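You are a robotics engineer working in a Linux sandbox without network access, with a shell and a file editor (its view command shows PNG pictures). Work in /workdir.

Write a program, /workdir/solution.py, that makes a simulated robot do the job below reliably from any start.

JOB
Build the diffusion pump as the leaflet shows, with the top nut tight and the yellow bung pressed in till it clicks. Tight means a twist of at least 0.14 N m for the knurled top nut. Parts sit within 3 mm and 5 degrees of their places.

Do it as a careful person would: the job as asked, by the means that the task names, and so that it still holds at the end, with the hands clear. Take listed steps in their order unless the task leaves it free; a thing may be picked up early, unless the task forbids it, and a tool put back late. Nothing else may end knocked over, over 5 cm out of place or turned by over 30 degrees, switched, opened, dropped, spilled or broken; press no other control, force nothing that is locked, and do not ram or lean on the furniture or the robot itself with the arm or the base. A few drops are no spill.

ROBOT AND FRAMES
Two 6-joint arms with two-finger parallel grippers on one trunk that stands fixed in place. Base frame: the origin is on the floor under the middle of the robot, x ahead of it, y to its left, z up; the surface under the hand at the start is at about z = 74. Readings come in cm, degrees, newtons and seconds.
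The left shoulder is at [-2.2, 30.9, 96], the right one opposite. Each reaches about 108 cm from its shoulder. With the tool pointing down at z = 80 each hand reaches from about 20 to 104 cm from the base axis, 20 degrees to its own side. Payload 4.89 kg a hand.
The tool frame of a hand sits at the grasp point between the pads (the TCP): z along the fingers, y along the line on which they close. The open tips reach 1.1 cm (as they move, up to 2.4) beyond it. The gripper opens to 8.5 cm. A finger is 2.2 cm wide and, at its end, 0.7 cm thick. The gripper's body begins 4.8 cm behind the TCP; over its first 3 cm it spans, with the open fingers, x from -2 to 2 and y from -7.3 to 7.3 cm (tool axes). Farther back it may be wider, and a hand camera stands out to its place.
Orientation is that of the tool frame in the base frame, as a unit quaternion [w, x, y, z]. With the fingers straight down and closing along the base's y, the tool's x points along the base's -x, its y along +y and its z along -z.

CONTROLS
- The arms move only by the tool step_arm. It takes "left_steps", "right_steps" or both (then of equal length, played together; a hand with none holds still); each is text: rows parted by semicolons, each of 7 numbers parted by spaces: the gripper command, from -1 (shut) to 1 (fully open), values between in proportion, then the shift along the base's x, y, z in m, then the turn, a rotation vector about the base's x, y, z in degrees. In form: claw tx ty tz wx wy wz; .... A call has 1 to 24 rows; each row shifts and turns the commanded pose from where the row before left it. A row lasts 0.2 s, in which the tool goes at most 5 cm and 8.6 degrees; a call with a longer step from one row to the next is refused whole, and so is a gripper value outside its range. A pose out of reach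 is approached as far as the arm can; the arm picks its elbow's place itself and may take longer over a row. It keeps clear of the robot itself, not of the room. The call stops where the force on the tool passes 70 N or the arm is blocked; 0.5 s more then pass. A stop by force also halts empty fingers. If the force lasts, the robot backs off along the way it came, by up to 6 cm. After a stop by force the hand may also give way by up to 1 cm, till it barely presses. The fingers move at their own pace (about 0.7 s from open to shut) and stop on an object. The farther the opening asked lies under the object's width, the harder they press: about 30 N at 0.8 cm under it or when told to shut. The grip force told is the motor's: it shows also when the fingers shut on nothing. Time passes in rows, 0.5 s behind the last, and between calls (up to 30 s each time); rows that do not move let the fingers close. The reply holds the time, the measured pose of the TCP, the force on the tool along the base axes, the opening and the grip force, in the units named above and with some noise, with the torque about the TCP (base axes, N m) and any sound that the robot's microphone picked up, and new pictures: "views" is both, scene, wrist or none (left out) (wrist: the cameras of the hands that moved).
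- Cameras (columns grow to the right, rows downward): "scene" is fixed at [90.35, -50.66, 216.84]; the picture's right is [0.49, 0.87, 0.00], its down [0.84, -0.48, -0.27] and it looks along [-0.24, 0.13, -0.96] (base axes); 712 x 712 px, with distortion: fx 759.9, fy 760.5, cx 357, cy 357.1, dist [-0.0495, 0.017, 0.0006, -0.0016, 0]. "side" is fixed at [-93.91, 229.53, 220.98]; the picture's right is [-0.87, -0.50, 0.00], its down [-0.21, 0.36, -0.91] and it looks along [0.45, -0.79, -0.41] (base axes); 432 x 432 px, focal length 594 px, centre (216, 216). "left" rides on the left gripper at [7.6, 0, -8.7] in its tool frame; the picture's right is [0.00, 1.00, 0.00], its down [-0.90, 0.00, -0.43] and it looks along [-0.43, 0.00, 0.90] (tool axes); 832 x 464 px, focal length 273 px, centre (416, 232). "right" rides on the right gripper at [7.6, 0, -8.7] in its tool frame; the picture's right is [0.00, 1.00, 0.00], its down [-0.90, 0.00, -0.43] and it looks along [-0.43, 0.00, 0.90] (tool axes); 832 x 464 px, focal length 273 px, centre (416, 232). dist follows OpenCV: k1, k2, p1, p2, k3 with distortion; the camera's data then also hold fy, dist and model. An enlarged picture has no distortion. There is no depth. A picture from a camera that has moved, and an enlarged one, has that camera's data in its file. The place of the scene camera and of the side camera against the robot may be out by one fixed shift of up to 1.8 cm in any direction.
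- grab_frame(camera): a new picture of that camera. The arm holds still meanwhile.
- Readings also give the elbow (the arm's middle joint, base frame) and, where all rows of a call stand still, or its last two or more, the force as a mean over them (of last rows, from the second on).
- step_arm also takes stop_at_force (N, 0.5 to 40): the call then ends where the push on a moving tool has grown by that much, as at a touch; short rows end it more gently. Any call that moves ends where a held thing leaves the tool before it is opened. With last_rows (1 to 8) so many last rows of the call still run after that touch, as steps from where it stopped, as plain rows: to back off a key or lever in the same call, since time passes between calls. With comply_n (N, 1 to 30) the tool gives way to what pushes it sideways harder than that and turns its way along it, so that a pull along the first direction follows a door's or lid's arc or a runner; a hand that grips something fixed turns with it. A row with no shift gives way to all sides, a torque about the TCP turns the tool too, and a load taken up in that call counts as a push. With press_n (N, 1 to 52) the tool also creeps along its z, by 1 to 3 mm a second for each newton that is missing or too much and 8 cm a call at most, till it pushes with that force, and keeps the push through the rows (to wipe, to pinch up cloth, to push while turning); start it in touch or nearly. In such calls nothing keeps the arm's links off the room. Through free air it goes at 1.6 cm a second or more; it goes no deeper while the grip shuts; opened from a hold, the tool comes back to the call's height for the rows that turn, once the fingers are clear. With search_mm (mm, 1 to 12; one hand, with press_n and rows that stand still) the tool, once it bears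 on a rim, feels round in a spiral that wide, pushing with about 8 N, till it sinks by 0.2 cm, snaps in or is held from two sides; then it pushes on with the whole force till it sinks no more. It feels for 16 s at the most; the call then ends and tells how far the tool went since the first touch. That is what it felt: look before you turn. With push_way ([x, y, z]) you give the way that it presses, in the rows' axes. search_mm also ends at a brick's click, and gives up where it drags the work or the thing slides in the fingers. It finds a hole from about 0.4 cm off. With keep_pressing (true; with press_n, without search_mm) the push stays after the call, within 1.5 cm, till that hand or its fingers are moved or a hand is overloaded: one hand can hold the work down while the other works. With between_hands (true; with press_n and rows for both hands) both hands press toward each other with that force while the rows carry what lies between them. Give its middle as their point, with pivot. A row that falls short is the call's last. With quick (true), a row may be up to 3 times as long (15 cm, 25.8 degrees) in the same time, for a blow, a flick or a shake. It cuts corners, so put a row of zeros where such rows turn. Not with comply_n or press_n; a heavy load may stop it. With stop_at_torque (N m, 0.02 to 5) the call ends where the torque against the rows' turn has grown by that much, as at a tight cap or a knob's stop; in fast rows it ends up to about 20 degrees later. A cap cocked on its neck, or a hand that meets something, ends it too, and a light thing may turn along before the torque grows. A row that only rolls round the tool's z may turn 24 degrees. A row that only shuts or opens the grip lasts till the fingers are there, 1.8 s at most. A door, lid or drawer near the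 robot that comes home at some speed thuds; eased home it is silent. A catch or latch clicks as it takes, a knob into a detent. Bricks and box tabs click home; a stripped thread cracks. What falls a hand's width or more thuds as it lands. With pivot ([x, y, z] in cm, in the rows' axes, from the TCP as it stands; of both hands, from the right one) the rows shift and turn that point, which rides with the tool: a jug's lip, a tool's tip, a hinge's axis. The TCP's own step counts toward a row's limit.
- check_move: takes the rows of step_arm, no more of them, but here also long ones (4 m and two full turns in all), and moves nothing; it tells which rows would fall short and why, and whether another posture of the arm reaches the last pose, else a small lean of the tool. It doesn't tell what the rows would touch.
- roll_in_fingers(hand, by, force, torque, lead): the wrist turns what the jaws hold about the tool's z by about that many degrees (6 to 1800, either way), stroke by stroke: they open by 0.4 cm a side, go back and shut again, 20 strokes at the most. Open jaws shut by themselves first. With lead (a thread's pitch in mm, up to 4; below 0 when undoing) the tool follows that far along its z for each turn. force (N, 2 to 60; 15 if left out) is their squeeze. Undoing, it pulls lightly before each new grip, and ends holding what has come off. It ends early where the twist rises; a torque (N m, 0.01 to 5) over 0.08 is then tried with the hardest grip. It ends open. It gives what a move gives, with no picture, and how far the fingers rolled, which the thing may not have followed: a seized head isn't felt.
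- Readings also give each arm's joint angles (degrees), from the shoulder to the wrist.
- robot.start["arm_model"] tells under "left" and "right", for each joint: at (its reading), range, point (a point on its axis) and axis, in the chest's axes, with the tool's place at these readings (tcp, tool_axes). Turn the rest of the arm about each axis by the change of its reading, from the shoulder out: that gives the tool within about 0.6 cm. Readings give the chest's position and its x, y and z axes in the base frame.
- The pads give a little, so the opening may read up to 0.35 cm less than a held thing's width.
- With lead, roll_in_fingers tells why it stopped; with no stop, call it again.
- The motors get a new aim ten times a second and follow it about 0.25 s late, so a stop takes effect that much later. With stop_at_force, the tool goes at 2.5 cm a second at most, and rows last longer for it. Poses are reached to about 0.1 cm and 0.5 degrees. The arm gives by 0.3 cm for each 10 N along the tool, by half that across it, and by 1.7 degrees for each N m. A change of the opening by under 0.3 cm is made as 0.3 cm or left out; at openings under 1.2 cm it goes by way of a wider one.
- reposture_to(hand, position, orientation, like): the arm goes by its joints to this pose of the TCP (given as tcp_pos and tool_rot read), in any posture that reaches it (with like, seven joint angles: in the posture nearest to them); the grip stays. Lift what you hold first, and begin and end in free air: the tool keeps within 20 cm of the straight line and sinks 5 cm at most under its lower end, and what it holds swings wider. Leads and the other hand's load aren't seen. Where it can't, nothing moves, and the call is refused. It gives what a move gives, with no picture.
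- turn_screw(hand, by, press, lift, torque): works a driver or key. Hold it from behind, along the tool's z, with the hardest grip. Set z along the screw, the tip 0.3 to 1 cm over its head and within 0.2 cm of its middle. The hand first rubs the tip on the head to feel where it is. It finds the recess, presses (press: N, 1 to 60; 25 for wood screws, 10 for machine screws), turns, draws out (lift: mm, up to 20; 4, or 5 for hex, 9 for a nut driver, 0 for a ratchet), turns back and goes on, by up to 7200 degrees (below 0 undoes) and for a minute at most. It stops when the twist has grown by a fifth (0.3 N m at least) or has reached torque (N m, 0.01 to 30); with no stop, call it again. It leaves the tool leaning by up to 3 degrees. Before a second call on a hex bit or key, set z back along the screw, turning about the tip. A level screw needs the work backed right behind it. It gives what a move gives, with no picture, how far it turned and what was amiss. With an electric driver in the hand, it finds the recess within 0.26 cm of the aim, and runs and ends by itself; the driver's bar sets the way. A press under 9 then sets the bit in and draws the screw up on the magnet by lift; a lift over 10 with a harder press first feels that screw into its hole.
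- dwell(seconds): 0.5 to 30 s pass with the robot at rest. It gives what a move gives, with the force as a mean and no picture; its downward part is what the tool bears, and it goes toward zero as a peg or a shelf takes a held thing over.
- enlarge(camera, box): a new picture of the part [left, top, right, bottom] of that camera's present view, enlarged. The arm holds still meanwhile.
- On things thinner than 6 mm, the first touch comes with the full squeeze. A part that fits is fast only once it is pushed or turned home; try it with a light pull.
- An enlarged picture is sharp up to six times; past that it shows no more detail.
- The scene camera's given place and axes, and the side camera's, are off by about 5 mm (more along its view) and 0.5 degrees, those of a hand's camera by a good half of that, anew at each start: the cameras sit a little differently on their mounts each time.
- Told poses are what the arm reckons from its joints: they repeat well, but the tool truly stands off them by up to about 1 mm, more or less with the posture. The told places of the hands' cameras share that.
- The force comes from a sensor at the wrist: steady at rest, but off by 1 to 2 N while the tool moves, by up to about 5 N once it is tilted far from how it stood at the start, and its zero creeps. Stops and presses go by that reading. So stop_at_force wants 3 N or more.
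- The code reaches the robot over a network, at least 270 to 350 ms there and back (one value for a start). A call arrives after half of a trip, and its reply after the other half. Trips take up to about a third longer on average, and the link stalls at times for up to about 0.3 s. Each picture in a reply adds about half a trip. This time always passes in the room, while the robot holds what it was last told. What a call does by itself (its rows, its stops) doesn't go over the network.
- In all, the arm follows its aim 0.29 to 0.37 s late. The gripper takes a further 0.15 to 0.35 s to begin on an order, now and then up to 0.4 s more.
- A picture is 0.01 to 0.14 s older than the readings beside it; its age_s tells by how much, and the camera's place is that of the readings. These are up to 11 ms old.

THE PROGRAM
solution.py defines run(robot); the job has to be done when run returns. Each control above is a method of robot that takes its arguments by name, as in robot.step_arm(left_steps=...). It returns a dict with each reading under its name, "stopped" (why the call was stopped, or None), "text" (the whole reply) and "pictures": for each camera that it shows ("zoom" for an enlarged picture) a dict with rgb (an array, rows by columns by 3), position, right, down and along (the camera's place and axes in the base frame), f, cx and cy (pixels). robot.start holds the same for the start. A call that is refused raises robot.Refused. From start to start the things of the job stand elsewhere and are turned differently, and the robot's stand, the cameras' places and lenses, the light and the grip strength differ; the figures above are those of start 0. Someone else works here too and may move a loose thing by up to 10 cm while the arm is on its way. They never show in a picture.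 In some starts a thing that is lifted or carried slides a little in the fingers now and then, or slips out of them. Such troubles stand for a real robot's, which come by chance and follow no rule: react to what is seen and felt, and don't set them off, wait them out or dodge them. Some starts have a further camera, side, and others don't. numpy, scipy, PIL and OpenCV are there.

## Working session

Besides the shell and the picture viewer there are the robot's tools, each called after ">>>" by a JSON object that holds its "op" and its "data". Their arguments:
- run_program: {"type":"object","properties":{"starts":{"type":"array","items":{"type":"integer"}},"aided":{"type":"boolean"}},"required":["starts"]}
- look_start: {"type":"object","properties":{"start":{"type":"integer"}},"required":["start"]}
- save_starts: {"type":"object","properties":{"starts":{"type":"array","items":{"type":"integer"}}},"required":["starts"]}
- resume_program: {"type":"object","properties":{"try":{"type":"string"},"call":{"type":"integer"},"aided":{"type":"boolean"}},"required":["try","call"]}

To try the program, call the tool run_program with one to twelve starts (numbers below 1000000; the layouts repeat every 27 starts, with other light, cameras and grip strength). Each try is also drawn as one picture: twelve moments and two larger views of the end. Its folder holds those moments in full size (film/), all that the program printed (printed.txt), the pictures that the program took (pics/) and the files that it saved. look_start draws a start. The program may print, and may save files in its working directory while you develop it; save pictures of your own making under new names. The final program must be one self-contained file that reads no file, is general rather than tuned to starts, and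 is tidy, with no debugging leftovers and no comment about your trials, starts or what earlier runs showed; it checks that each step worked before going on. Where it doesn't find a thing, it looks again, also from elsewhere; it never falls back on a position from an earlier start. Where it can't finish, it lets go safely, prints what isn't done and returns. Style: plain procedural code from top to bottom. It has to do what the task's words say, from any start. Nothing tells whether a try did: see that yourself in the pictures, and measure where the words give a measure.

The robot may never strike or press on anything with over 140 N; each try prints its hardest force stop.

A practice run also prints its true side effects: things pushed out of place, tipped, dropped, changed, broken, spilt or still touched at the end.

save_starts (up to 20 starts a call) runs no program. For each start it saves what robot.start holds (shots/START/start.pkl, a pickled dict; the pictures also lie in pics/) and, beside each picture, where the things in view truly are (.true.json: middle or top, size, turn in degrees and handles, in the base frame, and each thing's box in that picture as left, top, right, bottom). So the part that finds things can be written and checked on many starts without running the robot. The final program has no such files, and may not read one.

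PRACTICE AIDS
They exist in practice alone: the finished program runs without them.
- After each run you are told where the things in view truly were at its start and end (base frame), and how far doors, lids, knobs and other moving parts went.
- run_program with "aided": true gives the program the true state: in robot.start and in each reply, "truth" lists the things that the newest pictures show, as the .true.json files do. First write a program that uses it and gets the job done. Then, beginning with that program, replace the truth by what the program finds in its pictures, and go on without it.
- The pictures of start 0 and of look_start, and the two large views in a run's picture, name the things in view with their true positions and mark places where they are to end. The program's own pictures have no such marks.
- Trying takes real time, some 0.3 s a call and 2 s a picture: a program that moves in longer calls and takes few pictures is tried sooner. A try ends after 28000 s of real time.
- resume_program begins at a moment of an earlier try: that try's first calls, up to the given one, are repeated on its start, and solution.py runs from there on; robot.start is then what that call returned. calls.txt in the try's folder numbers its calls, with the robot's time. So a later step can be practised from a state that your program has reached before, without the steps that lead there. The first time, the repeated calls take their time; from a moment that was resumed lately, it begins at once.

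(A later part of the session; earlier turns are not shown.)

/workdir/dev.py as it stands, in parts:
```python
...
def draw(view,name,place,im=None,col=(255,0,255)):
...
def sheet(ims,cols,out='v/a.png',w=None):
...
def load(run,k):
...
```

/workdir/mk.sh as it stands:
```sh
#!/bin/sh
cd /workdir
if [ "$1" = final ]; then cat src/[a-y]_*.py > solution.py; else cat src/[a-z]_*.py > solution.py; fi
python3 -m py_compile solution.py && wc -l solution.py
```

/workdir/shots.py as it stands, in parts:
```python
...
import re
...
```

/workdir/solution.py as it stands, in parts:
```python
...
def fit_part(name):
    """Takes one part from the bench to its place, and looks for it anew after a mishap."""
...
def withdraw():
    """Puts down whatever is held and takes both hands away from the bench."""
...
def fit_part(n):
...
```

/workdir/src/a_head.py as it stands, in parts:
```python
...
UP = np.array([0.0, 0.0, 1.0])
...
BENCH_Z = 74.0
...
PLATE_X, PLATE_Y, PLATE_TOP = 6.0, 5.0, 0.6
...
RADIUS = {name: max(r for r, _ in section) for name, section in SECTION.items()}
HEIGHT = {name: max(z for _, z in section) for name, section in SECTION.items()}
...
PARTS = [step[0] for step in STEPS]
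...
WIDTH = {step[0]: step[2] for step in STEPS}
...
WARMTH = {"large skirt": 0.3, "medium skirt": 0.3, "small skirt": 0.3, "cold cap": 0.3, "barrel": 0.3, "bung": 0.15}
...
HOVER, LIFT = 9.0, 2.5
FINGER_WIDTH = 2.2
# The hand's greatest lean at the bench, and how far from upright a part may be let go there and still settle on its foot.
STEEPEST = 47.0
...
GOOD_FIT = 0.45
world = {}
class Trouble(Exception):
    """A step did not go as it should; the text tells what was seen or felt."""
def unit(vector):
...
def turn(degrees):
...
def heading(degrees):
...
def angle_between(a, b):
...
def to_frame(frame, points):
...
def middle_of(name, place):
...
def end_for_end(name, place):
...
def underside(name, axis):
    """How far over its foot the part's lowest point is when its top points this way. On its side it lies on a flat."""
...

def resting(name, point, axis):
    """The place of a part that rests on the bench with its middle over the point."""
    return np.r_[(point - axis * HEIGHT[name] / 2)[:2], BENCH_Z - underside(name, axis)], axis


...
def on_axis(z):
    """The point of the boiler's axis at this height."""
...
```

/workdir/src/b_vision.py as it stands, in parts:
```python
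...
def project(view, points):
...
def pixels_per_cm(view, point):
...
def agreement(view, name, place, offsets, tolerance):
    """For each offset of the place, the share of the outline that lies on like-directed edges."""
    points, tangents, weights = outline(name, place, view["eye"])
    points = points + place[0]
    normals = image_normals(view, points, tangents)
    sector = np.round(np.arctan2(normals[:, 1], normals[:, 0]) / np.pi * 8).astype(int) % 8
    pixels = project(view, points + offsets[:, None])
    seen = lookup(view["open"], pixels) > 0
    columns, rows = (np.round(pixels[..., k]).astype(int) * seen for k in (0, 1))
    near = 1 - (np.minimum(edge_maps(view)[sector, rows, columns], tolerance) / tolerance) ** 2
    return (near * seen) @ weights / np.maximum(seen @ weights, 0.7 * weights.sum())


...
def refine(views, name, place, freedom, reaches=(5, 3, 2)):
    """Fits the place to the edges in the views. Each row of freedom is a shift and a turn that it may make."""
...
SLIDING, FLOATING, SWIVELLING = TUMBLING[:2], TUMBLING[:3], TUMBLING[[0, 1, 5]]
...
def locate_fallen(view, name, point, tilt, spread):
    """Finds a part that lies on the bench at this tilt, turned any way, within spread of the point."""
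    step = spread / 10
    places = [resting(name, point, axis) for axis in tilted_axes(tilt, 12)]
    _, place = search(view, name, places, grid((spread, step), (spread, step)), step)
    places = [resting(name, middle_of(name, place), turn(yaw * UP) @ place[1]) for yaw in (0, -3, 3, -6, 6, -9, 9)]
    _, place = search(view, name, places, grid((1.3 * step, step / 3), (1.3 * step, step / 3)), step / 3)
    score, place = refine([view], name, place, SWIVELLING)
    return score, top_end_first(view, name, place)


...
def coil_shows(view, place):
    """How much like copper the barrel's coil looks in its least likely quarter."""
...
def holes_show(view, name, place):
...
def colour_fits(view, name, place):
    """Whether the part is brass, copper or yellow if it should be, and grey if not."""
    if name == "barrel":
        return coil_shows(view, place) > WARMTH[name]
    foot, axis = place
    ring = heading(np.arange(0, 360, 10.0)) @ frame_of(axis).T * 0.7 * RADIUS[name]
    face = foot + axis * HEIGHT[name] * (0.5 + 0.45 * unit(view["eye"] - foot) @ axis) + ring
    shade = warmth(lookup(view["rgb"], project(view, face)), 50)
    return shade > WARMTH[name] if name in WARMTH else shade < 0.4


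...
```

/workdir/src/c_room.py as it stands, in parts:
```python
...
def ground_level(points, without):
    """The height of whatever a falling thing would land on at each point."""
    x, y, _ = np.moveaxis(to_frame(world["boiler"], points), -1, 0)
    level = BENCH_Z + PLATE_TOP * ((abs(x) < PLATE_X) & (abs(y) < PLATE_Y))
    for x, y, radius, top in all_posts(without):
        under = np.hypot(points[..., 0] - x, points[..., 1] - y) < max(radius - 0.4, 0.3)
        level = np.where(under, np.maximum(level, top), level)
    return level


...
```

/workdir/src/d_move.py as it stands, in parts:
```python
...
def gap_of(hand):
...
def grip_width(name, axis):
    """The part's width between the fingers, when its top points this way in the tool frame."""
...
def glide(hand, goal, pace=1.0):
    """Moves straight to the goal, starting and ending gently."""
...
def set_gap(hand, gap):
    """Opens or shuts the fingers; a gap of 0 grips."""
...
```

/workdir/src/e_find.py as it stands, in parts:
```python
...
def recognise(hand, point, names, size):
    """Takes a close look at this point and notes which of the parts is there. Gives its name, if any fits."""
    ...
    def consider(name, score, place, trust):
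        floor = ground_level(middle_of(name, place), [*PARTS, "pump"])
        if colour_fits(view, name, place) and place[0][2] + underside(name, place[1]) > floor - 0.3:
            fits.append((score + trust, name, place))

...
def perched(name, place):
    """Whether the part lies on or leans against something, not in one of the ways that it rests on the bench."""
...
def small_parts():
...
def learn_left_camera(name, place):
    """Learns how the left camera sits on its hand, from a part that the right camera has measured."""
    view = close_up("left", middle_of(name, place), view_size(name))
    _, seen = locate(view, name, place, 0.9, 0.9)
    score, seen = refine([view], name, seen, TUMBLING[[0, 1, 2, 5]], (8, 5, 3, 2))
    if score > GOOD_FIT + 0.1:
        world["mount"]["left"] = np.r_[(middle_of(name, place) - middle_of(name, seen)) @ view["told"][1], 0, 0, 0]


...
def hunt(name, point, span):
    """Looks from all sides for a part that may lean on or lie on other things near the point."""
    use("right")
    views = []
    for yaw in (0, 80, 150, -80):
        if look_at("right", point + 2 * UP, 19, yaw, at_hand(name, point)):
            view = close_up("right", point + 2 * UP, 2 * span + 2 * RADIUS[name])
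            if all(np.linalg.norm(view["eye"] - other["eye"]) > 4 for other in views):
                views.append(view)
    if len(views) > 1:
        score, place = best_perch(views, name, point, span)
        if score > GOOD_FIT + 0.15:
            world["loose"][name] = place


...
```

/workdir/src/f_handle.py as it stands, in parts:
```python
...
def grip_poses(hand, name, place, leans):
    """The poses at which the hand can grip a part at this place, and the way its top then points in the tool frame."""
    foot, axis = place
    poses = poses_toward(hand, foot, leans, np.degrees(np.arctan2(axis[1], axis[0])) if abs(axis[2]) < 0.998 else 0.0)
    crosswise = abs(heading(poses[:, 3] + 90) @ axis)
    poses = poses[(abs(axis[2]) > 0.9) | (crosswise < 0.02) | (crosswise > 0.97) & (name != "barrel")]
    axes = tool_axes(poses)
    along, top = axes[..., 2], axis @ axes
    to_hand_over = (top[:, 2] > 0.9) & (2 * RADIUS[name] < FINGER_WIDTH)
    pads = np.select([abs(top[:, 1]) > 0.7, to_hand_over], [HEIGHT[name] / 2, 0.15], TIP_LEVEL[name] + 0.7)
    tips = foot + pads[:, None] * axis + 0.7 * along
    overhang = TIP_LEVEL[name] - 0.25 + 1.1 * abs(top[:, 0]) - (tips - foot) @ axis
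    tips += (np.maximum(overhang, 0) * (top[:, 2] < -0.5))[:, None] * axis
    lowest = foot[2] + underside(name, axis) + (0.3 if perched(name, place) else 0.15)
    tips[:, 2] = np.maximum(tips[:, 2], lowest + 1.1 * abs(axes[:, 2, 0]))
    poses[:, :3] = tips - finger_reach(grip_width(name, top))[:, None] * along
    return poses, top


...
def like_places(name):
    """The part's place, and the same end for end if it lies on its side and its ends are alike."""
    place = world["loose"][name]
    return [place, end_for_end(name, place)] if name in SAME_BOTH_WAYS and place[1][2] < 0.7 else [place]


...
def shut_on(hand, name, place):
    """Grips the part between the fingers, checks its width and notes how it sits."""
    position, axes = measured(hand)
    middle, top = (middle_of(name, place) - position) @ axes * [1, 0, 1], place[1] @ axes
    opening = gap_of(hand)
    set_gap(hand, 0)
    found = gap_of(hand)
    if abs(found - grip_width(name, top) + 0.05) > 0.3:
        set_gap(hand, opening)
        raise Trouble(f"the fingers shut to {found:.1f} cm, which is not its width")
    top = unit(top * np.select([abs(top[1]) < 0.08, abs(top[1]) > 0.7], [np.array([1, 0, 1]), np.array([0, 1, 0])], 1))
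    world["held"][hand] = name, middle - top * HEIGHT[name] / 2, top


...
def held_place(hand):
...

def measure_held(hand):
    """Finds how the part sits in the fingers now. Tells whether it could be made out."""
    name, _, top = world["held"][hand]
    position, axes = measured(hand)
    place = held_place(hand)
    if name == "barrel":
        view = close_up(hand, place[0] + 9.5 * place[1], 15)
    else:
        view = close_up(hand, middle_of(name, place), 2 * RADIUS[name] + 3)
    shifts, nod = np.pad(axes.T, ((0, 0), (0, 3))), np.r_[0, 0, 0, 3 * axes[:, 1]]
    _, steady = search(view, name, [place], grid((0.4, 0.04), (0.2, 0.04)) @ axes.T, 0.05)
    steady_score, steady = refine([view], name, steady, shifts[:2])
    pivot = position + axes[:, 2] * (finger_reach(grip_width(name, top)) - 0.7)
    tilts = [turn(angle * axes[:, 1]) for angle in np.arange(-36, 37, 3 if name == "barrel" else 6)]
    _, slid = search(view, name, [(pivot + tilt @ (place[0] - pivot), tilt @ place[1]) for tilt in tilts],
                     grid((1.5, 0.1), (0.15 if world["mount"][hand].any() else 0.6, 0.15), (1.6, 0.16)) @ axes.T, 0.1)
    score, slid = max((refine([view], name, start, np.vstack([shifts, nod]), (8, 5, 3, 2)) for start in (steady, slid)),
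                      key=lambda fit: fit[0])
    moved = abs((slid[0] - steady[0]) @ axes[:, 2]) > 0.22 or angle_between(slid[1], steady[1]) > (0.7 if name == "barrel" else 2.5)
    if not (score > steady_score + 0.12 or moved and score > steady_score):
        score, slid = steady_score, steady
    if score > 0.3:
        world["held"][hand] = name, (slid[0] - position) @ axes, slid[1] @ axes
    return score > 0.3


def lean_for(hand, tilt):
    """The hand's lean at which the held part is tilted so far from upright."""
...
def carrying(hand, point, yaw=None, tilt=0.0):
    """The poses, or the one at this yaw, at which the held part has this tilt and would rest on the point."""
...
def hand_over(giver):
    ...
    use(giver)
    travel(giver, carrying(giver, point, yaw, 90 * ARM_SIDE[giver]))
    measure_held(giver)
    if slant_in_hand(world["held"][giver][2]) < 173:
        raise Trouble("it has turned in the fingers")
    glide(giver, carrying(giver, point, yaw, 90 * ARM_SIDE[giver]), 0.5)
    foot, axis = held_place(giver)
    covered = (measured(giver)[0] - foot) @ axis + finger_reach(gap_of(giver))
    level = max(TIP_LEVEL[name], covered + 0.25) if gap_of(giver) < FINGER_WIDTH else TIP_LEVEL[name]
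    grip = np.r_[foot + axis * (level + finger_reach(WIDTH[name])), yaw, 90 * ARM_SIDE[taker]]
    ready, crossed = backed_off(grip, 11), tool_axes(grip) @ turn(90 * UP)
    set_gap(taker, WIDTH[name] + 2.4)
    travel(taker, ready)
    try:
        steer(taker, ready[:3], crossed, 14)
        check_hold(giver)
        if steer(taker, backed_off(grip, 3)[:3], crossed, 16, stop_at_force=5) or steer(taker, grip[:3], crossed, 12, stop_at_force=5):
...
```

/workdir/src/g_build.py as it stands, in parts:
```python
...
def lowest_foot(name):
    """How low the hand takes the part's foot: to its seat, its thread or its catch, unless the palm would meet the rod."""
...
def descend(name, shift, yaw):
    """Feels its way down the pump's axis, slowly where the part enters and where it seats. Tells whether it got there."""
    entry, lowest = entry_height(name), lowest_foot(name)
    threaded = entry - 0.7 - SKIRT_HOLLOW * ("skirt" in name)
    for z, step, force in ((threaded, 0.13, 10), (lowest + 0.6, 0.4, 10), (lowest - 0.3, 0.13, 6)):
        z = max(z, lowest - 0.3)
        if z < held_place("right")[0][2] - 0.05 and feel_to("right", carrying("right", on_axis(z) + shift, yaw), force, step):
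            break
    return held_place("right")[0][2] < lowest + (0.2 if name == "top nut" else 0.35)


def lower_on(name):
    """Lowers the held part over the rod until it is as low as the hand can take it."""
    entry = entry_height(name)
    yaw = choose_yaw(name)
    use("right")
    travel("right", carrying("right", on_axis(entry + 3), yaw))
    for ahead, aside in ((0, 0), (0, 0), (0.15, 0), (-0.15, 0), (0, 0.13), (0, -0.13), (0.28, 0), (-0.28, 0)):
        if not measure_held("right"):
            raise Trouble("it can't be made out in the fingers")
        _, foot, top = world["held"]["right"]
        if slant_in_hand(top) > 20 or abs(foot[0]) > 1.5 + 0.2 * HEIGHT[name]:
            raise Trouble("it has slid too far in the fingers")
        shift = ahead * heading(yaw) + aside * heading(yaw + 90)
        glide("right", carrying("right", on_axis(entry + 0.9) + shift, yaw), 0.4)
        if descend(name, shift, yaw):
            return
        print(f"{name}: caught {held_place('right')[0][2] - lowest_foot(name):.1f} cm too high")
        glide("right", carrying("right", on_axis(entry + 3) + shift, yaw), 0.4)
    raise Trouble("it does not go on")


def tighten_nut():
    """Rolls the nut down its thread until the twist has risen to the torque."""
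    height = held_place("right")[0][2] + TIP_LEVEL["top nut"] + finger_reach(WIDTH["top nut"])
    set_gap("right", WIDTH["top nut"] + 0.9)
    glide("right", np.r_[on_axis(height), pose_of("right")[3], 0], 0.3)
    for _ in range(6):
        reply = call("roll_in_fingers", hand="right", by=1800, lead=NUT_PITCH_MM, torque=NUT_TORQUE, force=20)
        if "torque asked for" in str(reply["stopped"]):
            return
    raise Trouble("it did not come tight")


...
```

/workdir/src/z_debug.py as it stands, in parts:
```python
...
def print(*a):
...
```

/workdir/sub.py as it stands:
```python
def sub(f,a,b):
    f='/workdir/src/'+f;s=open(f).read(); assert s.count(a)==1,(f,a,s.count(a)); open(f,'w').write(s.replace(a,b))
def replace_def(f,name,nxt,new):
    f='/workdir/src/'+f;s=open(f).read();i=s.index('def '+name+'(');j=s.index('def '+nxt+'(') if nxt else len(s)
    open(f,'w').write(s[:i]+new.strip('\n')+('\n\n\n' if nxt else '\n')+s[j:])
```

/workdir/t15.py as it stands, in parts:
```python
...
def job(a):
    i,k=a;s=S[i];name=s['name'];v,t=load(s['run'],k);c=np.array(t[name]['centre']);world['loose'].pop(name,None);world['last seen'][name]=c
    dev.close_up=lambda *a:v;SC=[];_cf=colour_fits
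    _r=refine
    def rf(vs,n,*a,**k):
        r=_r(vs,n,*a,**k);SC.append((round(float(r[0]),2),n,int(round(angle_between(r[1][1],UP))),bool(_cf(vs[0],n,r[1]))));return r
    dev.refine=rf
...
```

View /workdir/v/a.png

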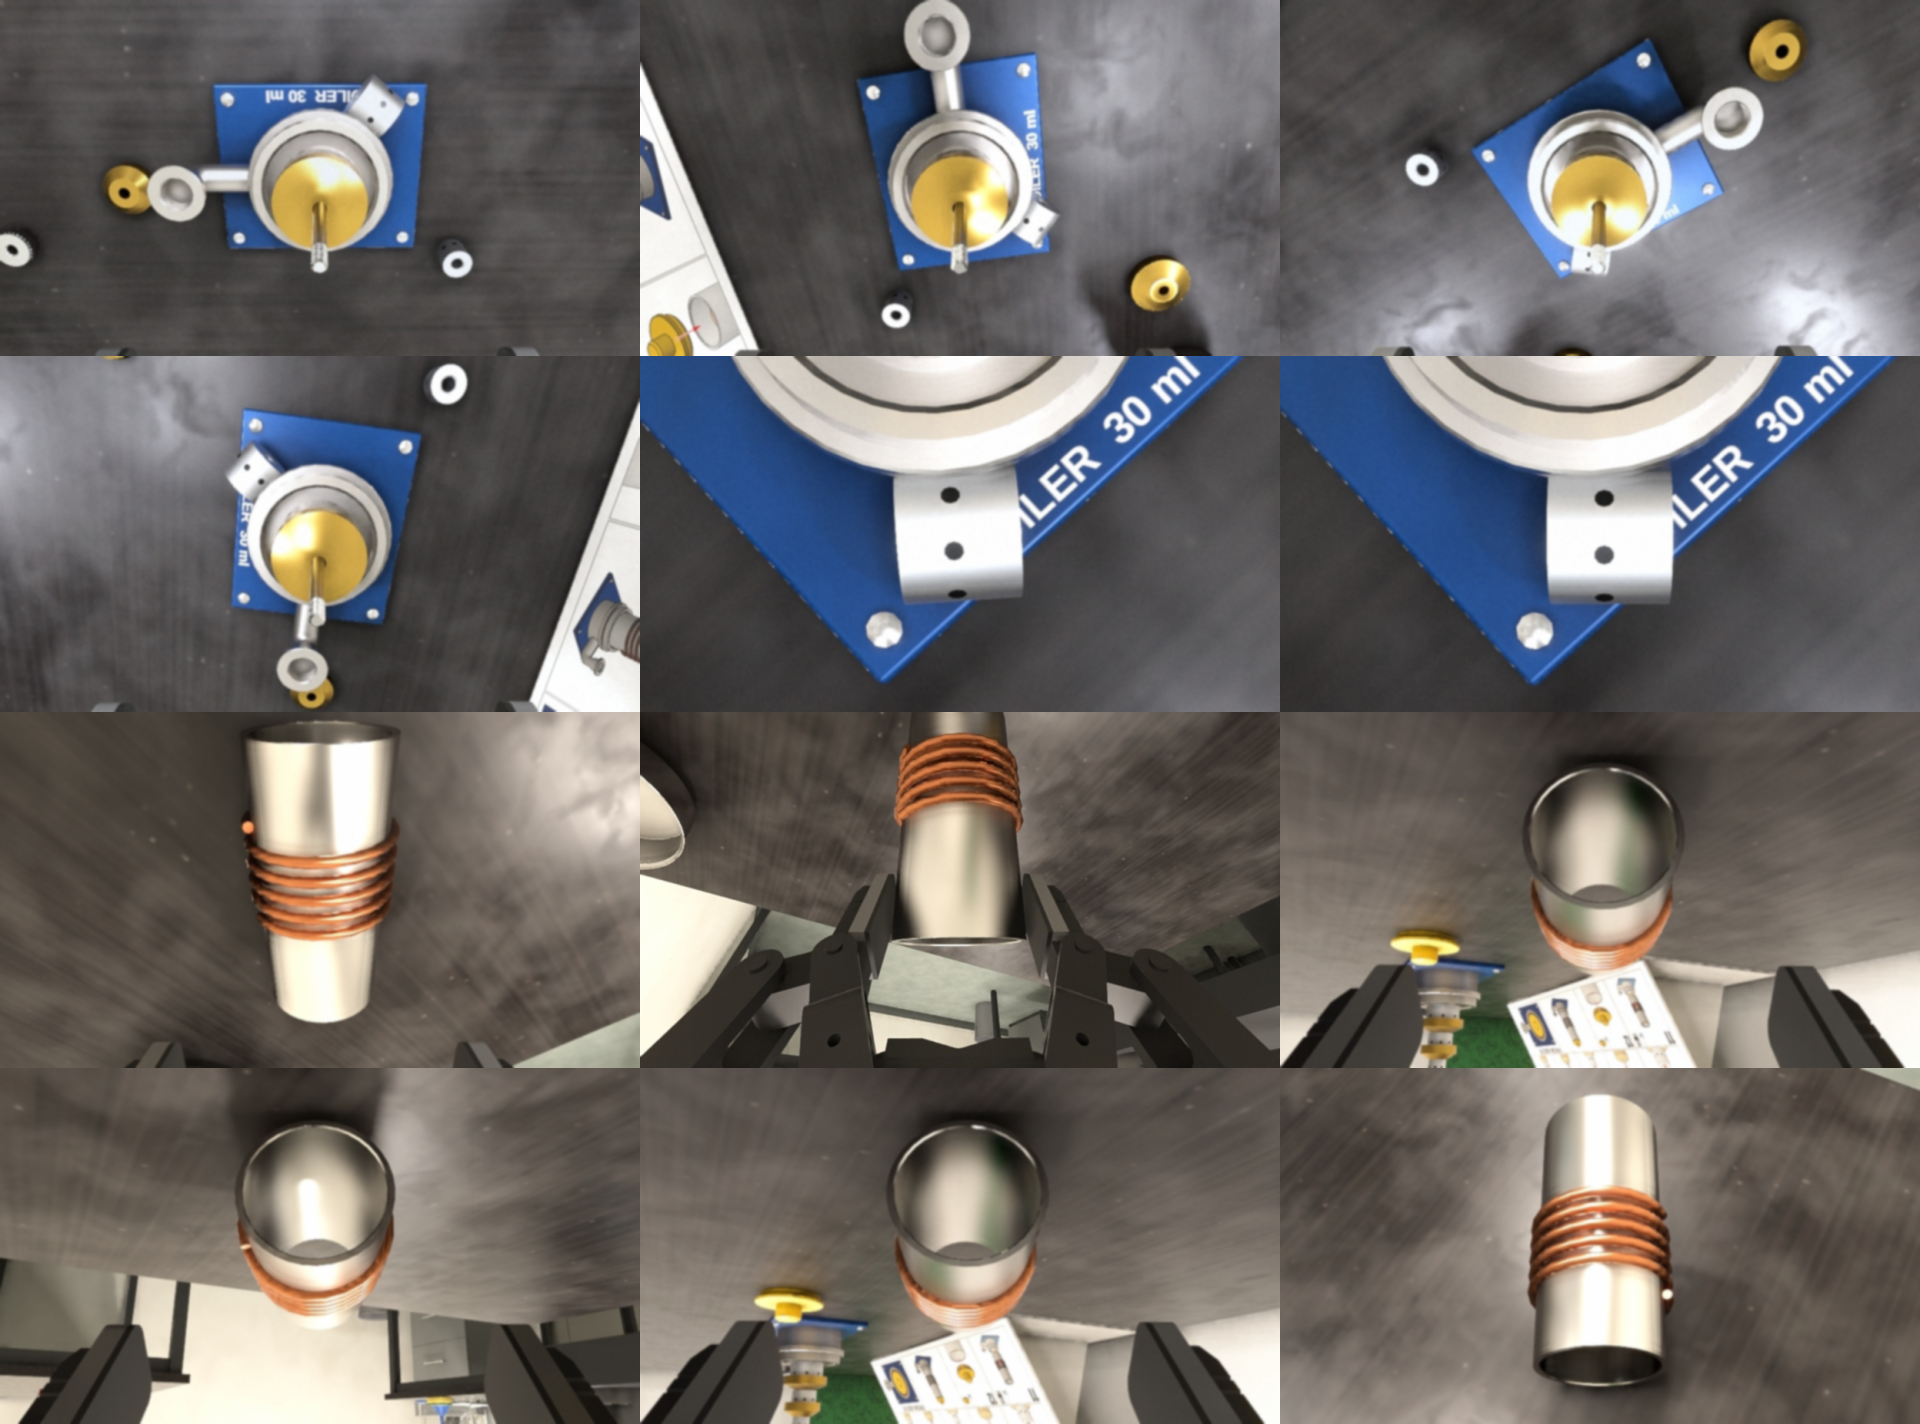

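```bash
cd /workdir && cat > t23.py <<'E'
from dev import *
n='medium chimney'
V=[load('017_start13',k)[0] for k in (95,96,97,98,286,293)]
ims=[]
for yaw in (52,142):
  ax=heading(float(yaw))
  pl=(np.array([67.7,-33.0,75.85])-ax*1.1,ax)
  out=[]
  for v in V:
    s,p=refine([v],n,pl,SWIVELLING);out.append(round(s,2))
    im=draw(v,n,p);u=project(v,middle_of(n,p)).astype(int);h=int(2.6*pixels_per_cm(v,p[0]))
    im=np.pad(im,((300,300),(300,300),(0,0)))[u[1]-h+300:u[1]+h+300,u[0]-h+300:u[0]+h+300];ims.append(cv2.resize(im,(300,300)))
  print(yaw,out)
sheet(ims,6)
E
python3 t23.py; cat t17.py
```

```text
52 [np.float64(0.49), np.float64(0.46), np.float64(0.4), np.float64(0.43), np.float64(0.61), np.float64(0.35)]
142 [np.float64(0.59), np.float64(0.29), np.float64(0.14), np.float64(0.5), np.float64(0.26), np.float64(0.31)]
import dev
from shots import *
S=all_shots()
for i in (0,9,11,1,3,5):
    s=S[i];name=s['name'];V=[]
    for k in s['ids']:
        v,t=load(s['run'],k);V.append(v)
    c=np.array(t[name]['centre']);world['loose'].pop(name,None)
    p=np.r_[c[:2]+[1,-1],74];t0=time.time()
    sc,pl=best_perch(V,name,p,3.0)
    print(i,name,t[name]['tilt'],c,to_frame(world['boiler'],c),len(V),round(sc,2),pl and (middle_of(name,pl)-c,angle_between(pl[1],UP)),round(time.time()-t0,1))
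```

View /workdir/v/a.png

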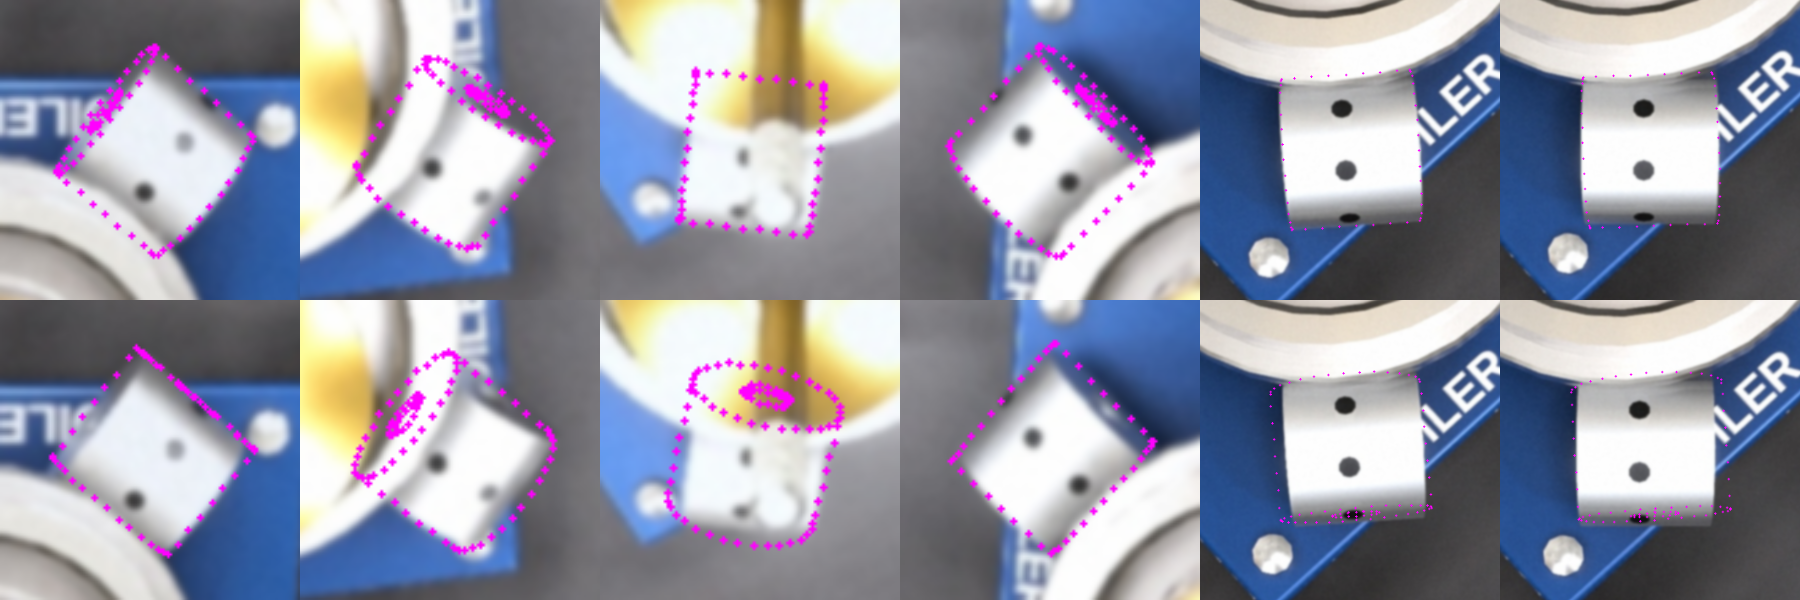

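```bash
cd /workdir && cp -r src src_v3 && python3 - <<'E'
from sub import *
sub('a_head.py','''def resting(name, point, axis):
    """The place of a part that rests on the bench with its middle over the point."""
    return np.r_[(point - axis * HEIGHT[name] / 2)[:2], BENCH_Z - underside(name, axis)], axis
''','''def floor_level(points):
    """The height of the bench, or of the boiler's plate, under each point."""
    x, y, _ = np.moveaxis(to_frame(world["boiler"], points), -1, 0)
    return BENCH_Z + PLATE_TOP * ((abs(x) < PLATE_X) & (abs(y) < PLATE_Y))


def resting(name, point, axis):
    """The place of a part that rests with its middle over the point."""
    return np.r_[(point - axis * HEIGHT[name] / 2)[:2], floor_level(point) - underside(name, axis)], axis
''')
sub('c_room.py','''    x, y, _ = np.moveaxis(to_frame(world["boiler"], points), -1, 0)
    level = BENCH_Z + PLATE_TOP * ((abs(x) < PLATE_X) & (abs(y) < PLATE_Y))
''','''    level = floor_level(points)
''')
sub('e_find.py','''        floor = ground_level(middle_of(name, place), [*PARTS, "pump"])
        if colour_fits(view, name, place) and place[0][2] + underside(name, place[1]) > floor - 0.3:
''','''        over_floor = place[0][2] + underside(name, place[1]) - floor_level(middle_of(name, place))
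        if colour_fits(view, name, place) and over_floor > -0.3:
''')
sub('b_vision.py','np.maximum(seen @ weights, 0.7 * weights.sum())','np.maximum(seen @ weights, 0.7 * weights.sum() + 1e-6)')
replace_def('b_vision.py','top_end_first','colour_fits','''
def noted_end_on(view, name, place):
    """Whether the part is known already and lies with one end toward the camera, so that its side hardly shows."""
    return name in world["loose"] and abs(place[1][2]) < 0.5 and abs(unit(view["eye"] - place[0]) @ place[1]) > 0.7


def top_end_first(view, name, place):
    """Turns a place end for end where the part's coil or holes, or what is known of it, show that to be right."""
    other = end_for_end(name, place)
    if name == "top nut" and name in world["loose"] or name == "barrel" and noted_end_on(view, name, place):
        return other if other[1] @ world["loose"][name][1] > 0 else place
    if name == "barrel":
        return other if coil_shows(view, other) > coil_shows(view, place) + 0.1 else place
    if "chimney" in name:
        return other if holes_show(view, name, other) > holes_show(view, name, place) + 8 else place
    return place
''')
sub('b_vision.py','''        return coil_shows(view, place) > WARMTH[name]''','''        return noted_end_on(view, name, place) or coil_shows(view, place) > WARMTH[name]''')
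sub('e_find.py','if score > GOOD_FIT + 0.15:\n            world["loose"][name] = place','if score > GOOD_FIT + 0.1:\n            world["loose"][name] = place')
sub('a_head.py','FINGER_WIDTH = 2.2\n','# The parts that are no wider than a finger, so that two hands can hold them only end by end.\nNARROW = [name for name in PARTS if 2 * RADIUS[name] <= 2.2]\n')
sub('f_handle.py','(2 * RADIUS[name] < FINGER_WIDTH)','(name in NARROW)')
sub('f_handle.py','[HEIGHT[name] / 2, 0.15], TIP','[HEIGHT[name] / 2, HEIGHT[name] / 2 - 0.85], TIP')
sub('f_handle.py','if gap_of(giver) < FINGER_WIDTH else','if name in NARROW else')
sub('f_handle.py','''if it lies on its side and its ends are alike."""''','''if it lies on its side and its ends look alike."""''')
sub('f_handle.py','and place[1][2] < 0.7 else [place]','and abs(place[1][2]) < 0.7 else [place]')
sub('f_handle.py','''    middle, top = (middle_of(name, place) - position) @ axes * [1, 0, 1], place[1] @ axes
    opening = gap_of(hand)
    set_gap(hand, 0)
    found = gap_of(hand)
''','''    middle = (middle_of(name, place) - position) @ axes * [1, 0, 1]
    opening = gap_of(hand)
    set_gap(hand, 0)
    found = gap_of(hand)
    tops = [turn(yaw * UP) @ place[1] @ axes for yaw in ((0, 90) if perched(name, place) and name != "barrel" else (0,))]
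    top = min(tops, key=lambda top: abs(found - grip_width(name, top)))
''')
sub('f_handle.py','''    tilts = [turn(angle * axes[:, 1]) for angle in np.arange(-36, 37, 3 if name == "barrel" else 6)]
''','''    tilts = [turn(angle * axes[:, 1]) for angle in (np.arange(-84, 85, 3) if name == "barrel" else np.arange(-36, 37, 6))]
''')
sub('f_handle.py','''    measure_held(hand)
    if abs(lean_for(hand, tilt)) > STEEPEST + 4:
        raise Trouble("it has turned in the fingers")
    glide(hand, carrying(hand, spot + 2 * LIFT * UP, yaw, tilt), 0.6)
''','''    for height in (3 * LIFT, 2 * LIFT):
        measure_held(hand)
        if abs(lean_for(hand, tilt)) > STEEPEST + 4:
            raise Trouble("it has turned in the fingers")
        glide(hand, carrying(hand, spot + height * UP, yaw, tilt), 0.6)
''')
sub('g_build.py','''        if descend(name, shift, yaw):
            return
        print(f"{name}: caught {held_place('right')[0][2] - lowest_foot(name):.1f} cm too high")
        glide("right", carrying("right", on_axis(entry + 3) + shift, yaw), 0.4)
''','''        too_high = descend(name, shift, yaw)
        past_thread = name == "top nut" and too_high < -0.15
        if too_high < (0.2 if name == "top nut" else 0.35) and not past_thread:
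            return
        glide("right", carrying("right", on_axis(entry + 3) + shift, yaw), 0.4)
        if past_thread:
            world["held"]["right"] = name, *end_for_end(name, (foot, top))
            raise Trouble("its thread does not catch this way up")
        print(f"{name}: caught {too_high:.1f} cm too high")
''')
sub('g_build.py','''where it seats. Tells whether it got there."""''','''where it seats. Gives how far short it stopped."""''')
sub('g_build.py','''    return held_place("right")[0][2] < lowest + (0.2 if name == "top nut" else 0.35)''','''    return held_place("right")[0][2] - lowest''')
sub('g_build.py','''            return
    raise Trouble("it did not come tight")''','''            return
        if gap_of("right") < WIDTH["top nut"] - 0.6:
            break
    raise Trouble("it did not come tight")''')
E
grep -n FINGER_WIDTH src/*; ./mk.sh; cat > t24.py <<'E'
from dev import *
# barrel pivoted in the fingers
v,t=load('017_start7',175)
close_up=lambda *a:v
t0=time.time()
print(world['held']['right']);print(measure_held('right'),time.time()-t0);p=held_place('right');print(middle_of('barrel',p),angle_between(p[1],UP),t['barrel']['centre'],t['barrel']['tilt'],agreement(v,'barrel',p,np.zeros((1,3)),2.5))
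ims=[draw(v,'barrel',p)]
for k in (183,186,188,191,195,198):
    v,t=load('017_start7',k)
    c=np.array(t['barrel']['centre'])
    world['loose']['barrel']=resting('barrel',c,unit(np.array([-.49,.87,0])))
    r=recognise('right',c,['barrel'],17);print(k,r,r and world['loose'][r][1],unit(v['eye']-c)@world['loose']['barrel'][1])
for k in (286,287,293):
    v,t=load('017_start13',k);n='medium chimney'
    r=recognise('right',middle_of(n,world['loose'][n]),small_parts(),17);print(k,r,r and (middle_of(n,world['loose'][r]),world['loose'][r][1]))
sheet(ims,1)
E
python3 t24.py; python3 t15.py | tail -30
```

```text
1762 solution.py
('barrel', array([ 9.757,  0.   , -1.467]), array([-0.965, -0.   ,  0.262]))
8 v66 bung 180 -> ok d 0.01 tilt 180 yaw 5 [(0.82, bung, 180), (0.5, bung, 144)] 2.0s
8 v69 bung 180 -> ok d 0.02 tilt 180 yaw -0 [(0.7, bung, 180), (0.42, bung, 144)] 3.1s
9 v32 large chimney 0 -> None  [(0.35, large skirt, 0, False), (0.34, large chimney, 90)] 2.1s
9 v35 large chimney 0 -> None  [(0.39, large chimney, 90), (0.27, small chimney, 0)] 2.6s
10 v40 large skirt 180 -> ok d 0.17 tilt 180 yaw 0 [(0.76, large skirt, 180), (0.52, large skirt, 0)] 1.0s
10 v43 large skirt 180 -> ok d 0.14 tilt 180 yaw 0 [(0.74, large skirt, 180), (0.45, large skirt, 0)] 1.0s
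11 v52 small chimney 90 -> ok d 0.14 tilt 90 yaw 10 [(0.64, small chimney, 90), (0.28, small chimney, 0)] 1.3s
11 v55 small chimney 90 -> ok d 0.13 tilt 90 yaw 10 [(0.82, small chimney, 90), (0.24, medium skirt, 0, False)] 1.0s
12 v67 bung 144 -> ok d 0.11 tilt 144 yaw -122 [(0.76, bung, 144), (0.36, bung, 180)] 3.3s
12 v70 bung 144 -> ok d 0.09 tilt 144 yaw -120 [(0.72, bung, 144), (0.3, cold cap, 0)] 2.5s
13 v39 medium chimney 90 -> ok d 0.02 tilt 90 yaw -58 [(0.77, medium chimney, 90), (0.21, large chimney, 0)] 1.5s
13 v42 medium chimney 90 -> ok d 0.01 tilt 90 yaw -58 [(0.76, medium chimney, 90), (0.16, top nut, 0)] 2.4s
14 v55 top nut 180 -> ok d 0.06 tilt 0 yaw 0 [(0.77, top nut, 0), (0.37, small chimney, 0)] 1.6s
14 v58 top nut 180 -> ok d 0.06 tilt 0 yaw 0 [(0.75, top nut, 0), (0.36, small chimney, 0)] 1.4s
15 v65 cold cap 180 -> ok d 0.07 tilt 180 yaw 0 [(0.73, cold cap, 180), (0.53, cold cap, 0)] 2.7s
15 v68 cold cap 180 -> ok d 0.07 tilt 180 yaw 0 [(0.68, cold cap, 180), (0.45, cold cap, 0)] 1.6s
16 v44 small chimney 90 -> ok d 0.11 tilt 90 yaw 112 [(0.82, small chimney, 90), (0.25, small chimney, 0)] 0.7s
16 v47 small chimney 90 -> ok d 0.09 tilt 90 yaw 112 [(0.76, small chimney, 90), (0.21, top nut, 0)] 0.8s
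17 v51 small skirt 180 -> ok d 0.13 tilt 180 yaw 0 [(0.85, small skirt, 180), (0.57, top nut, 0, False)] 0.6s
17 v54 small skirt 180 -> ok d 0.26 tilt 180 yaw 0 [(0.82, small skirt, 180), (0.32, cold cap, 0)] 0.6s
18 v60 cold cap 180 -> ok d 0.03 tilt 180 yaw -0 [(0.73, cold cap, 180), (0.51, cold cap, 0)] 1.9s
18 v63 cold cap 180 -> ok d 0.05 tilt 180 yaw 0 [(0.64, cold cap, 180), (0.43, medium chimney, 0, False)] 0.8s
19 v67 barrel 90 -> ok d 0.15 tilt 90 yaw 98 [(0.68, barrel, 90), (0.16, barrel, 0, False)] 1.4s
19 v70 barrel 90 -> ok d 0.22 tilt 90 yaw 100 [(0.54, barrel, 90, False), (0.1, barrel, 0, False)] 1.0s
20 v31 medium chimney 90 -> ok d 0.03 tilt 90 yaw 48 [(0.59, medium chimney, 90), (0.27, medium chimney, 0)] 0.9s
20 v34 medium chimney 90 -> ok d 0.04 tilt 90 yaw 49 [(0.82, medium chimney, 90), (0.23, large chimney, 0)] 0.6s
21 v44 small skirt 180 -> ok d 0.06 tilt 180 yaw 0 [(0.85, small skirt, 180), (0.7, top nut, 0, False)] 0.8s
21 v47 small skirt 180 -> ok d 0.08 tilt 180 yaw -0 [(0.79, small skirt, 180), (0.46, top nut, 0, False)] 1.1s
22 v55 barrel 90 -> ok d 0.03 tilt 90 yaw 177 [(0.57, barrel, 90, False), (0.17, barrel, 0, False)] 1.6s
22 v58 barrel 90 -> ok d 0.03 tilt 90 yaw 177 [(0.56, barrel, 90, False), (0.13, barrel, 0, False)] 0.4sTraceback (most recent call last):
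  File "/workdir/t24.py", line 6, in <module>
    print(world['held']['right']);print(measure_held('right'),time.time()-t0);p=held_place('right');print(middle_of('barrel',p),angle_between(p[1],UP),t['barrel']['centre'],t['barrel']['tilt'],agreement(v,'barrel',p,np.zeros((1,3)),2.5))
                                        ~~~~~~~~~~~~^^^^^^^^^
  File "<string>", line 1344, in measure_held
  File "<string>", line 829, in close_up
KeyError: 'robot'
```

```bash
cd /workdir && sed -i 's/^close_up=lambda \*a:v/import dev;dev.close_up=lambda *a:v/' t24.py && python3 t24.py
```

```text
('barrel', array([ 9.757,  0.   , -1.467]), array([-0.965, -0.   ,  0.262]))
True 1.1010289192199707
[79.155 -0.126 83.885] 26.022016695413342 [79.4, -0.3, 84.2] 25 [0.759]
183 barrel [-0.472  0.881  0.   ] 0.9428487114661004
186 barrel [-0.486  0.874 -0.   ] -0.9457299473478326
188 barrel [-0.473  0.881  0.   ] 0.942768128327918
191 barrel [-0.485  0.874 -0.   ] -0.9468046581165789
195 barrel [-0.482  0.876  0.   ] 0.9429393322771411
198 barrel [-0.458  0.889 -0.   ] -0.5484215179561166
286 medium chimney (array([ 67.535, -32.985,  76.16 ]), array([ 0.741, -0.669,  0.06 ]))
287 medium chimney (array([ 67.801, -32.835,  76.16 ]), array([ 0.741, -0.669,  0.06 ]))
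293 medium chimney (array([ 67.797, -32.841,  76.16 ]), array([ 0.741, -0.669,  0.06 ]))
```

```bash
cd /workdir && python3 - <<'E'
from sub import *
sub('b_vision.py','''    """Whether the part is known already and lies with one end toward the camera, so that its side hardly shows."""
    return name in world["loose"] and abs(place[1][2]) < 0.5 and abs(unit(view["eye"] - place[0]) @ place[1]) > 0.7
''','''    """Whether the part lies as it was noted, with one end toward the camera, so that its side hardly shows."""
    foot, axis = place
    as_noted = name in world["loose"] and abs(axis @ world["loose"][name][1]) > 0.9
    return as_noted and abs(axis[2]) < 0.5 and abs(unit(view["eye"] - foot) @ axis) > 0.7
''')
E
cat > mkresume.py <<'E'
import sys,pickle,base64,subprocess
run,k=sys.argv[1],int(sys.argv[2])
w=pickle.load(open(f'/workdir/runs/{run}/views/{k:03d}.pkl','rb'))[3]
subprocess.run(['./mk.sh'])
open('/workdir/solution.py','a').write(f'''

import base64
def _run(robot):
    world.update(pickle.loads(base64.b64decode({base64.b64encode(pickle.dumps(w))!r})));world.update(robot=robot,reply=robot.start)
    try:
        for name in PARTS[len(world['built']):{sys.argv[3] if len(sys.argv)>3 else ''}]:
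            fit_part(name);world['built'].append(name);print(name+': in place')
    except Trouble as t: print('Stopped',t)
    withdraw()
''')
E
python3 mkresume.py 017_start4 108; sed -n 478,484p runs/017_start4/calls.txt; sed -n 265,272p runs/017_start13/calls.txt; sed -n 664,670p runs/017_start7/calls.txt
```

```text
1764 solution.py
478 1040.0 s step_arm
479 1043.6 s step_arm
480 1044.9 s step_arm
481 1045.2 s grab_frame
482 1045.8 s enlarge
483 1047.6 s step_arm
484 1051.9 s step_arm
265 546.1 s step_arm
266 548.4 s dwell
267 548.7 s grab_frame
268 551.7 s step_arm
269 552.1 s grab_frame
270 554.1 s step_arm
271 554.5 s grab_frame
272 557.6 s step_arm
664 1662.8 s step_arm
665 1665.1 s dwell
666 1665.5 s grab_frame
667 1668.5 s step_arm
668 1668.9 s grab_frame
669 1669.8 s enlarge
670 1672.1 s step_arm
```

>>> {"op": "resume_program", "data": {"try": "017_start4", "call": 482, "aided": true}}

```text
start 4: the program ran to its end; ended at 1540 s after 160 calls; force stops 0; side effects: dp splash was dropped, not set down; dp large chimney was dropped, not set down; dp large skirt was dropped, not set down; dp medium skirt was dropped, not set down; picture: runs/018_start4/film.png
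truly, at the start (base frame, cm): splash plate middle [73.9, -11.5, 74.4], turned 129.0 degrees; large chimney middle [80.3, 0.6, 75.2], turned 160.0 degrees; large jet skirt middle [76.3, -59.5, 74.7], turned -142.0 degrees; medium chimney middle [57.7, -37.4, 75.1], turned -93.0 degrees; medium jet skirt middle [79.0, -72.2, 74.7], turned 109.0 degrees; small chimney middle [64.8, -17.2, 75.0], turned 13.0 degrees; small jet skirt middle [66.9, -47.6, 74.7], turned 91.0 degrees; copper cold cap middle [78.6, -44.7, 74.8], turned -114.0 degrees; pump barrel middle [56.6, -5.2, 80.2], turned 107.0 degrees; knurled top nut middle [60.2, -57.0, 74.6], turned -7.0 degrees; inlet bung middle [64.6, -39.2, 75.2], turned 108.0 degrees; cap middle [11.7, -64.5, 92.7], turned -171.0 degrees
truly, at the end (base frame, cm): splash plate middle [71.6, -30.9, 77.8], turned 169.0 degrees; large chimney middle [71.6, -30.9, 79.5], turned 37.0 degrees; large jet skirt middle [71.7, -31.0, 80.5], turned -74.0 degrees; medium chimney middle [71.7, -31.0, 82.4], turned -172.0 degrees; medium jet skirt middle [71.6, -31.0, 83.3], turned 95.0 degrees; small chimney middle [71.6, -30.9, 85.1], turned -126.0 degrees; small jet skirt middle [71.6, -31.0, 85.9], turned -66.0 degrees; copper cold cap middle [71.7, -30.9, 87.5], turned -113.0 degrees; pump barrel middle [71.7, -31.0, 83.6], turned 107.0 degrees; knurled top nut middle [71.6, -31.0, 87.3], turned 82.0 degrees; inlet bung middle [71.7, -31.0, 90.3], turned 100.0 degrees
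top nut: its thread does not catch this way up
built 11 t 1540.0 views 27 real 235
```

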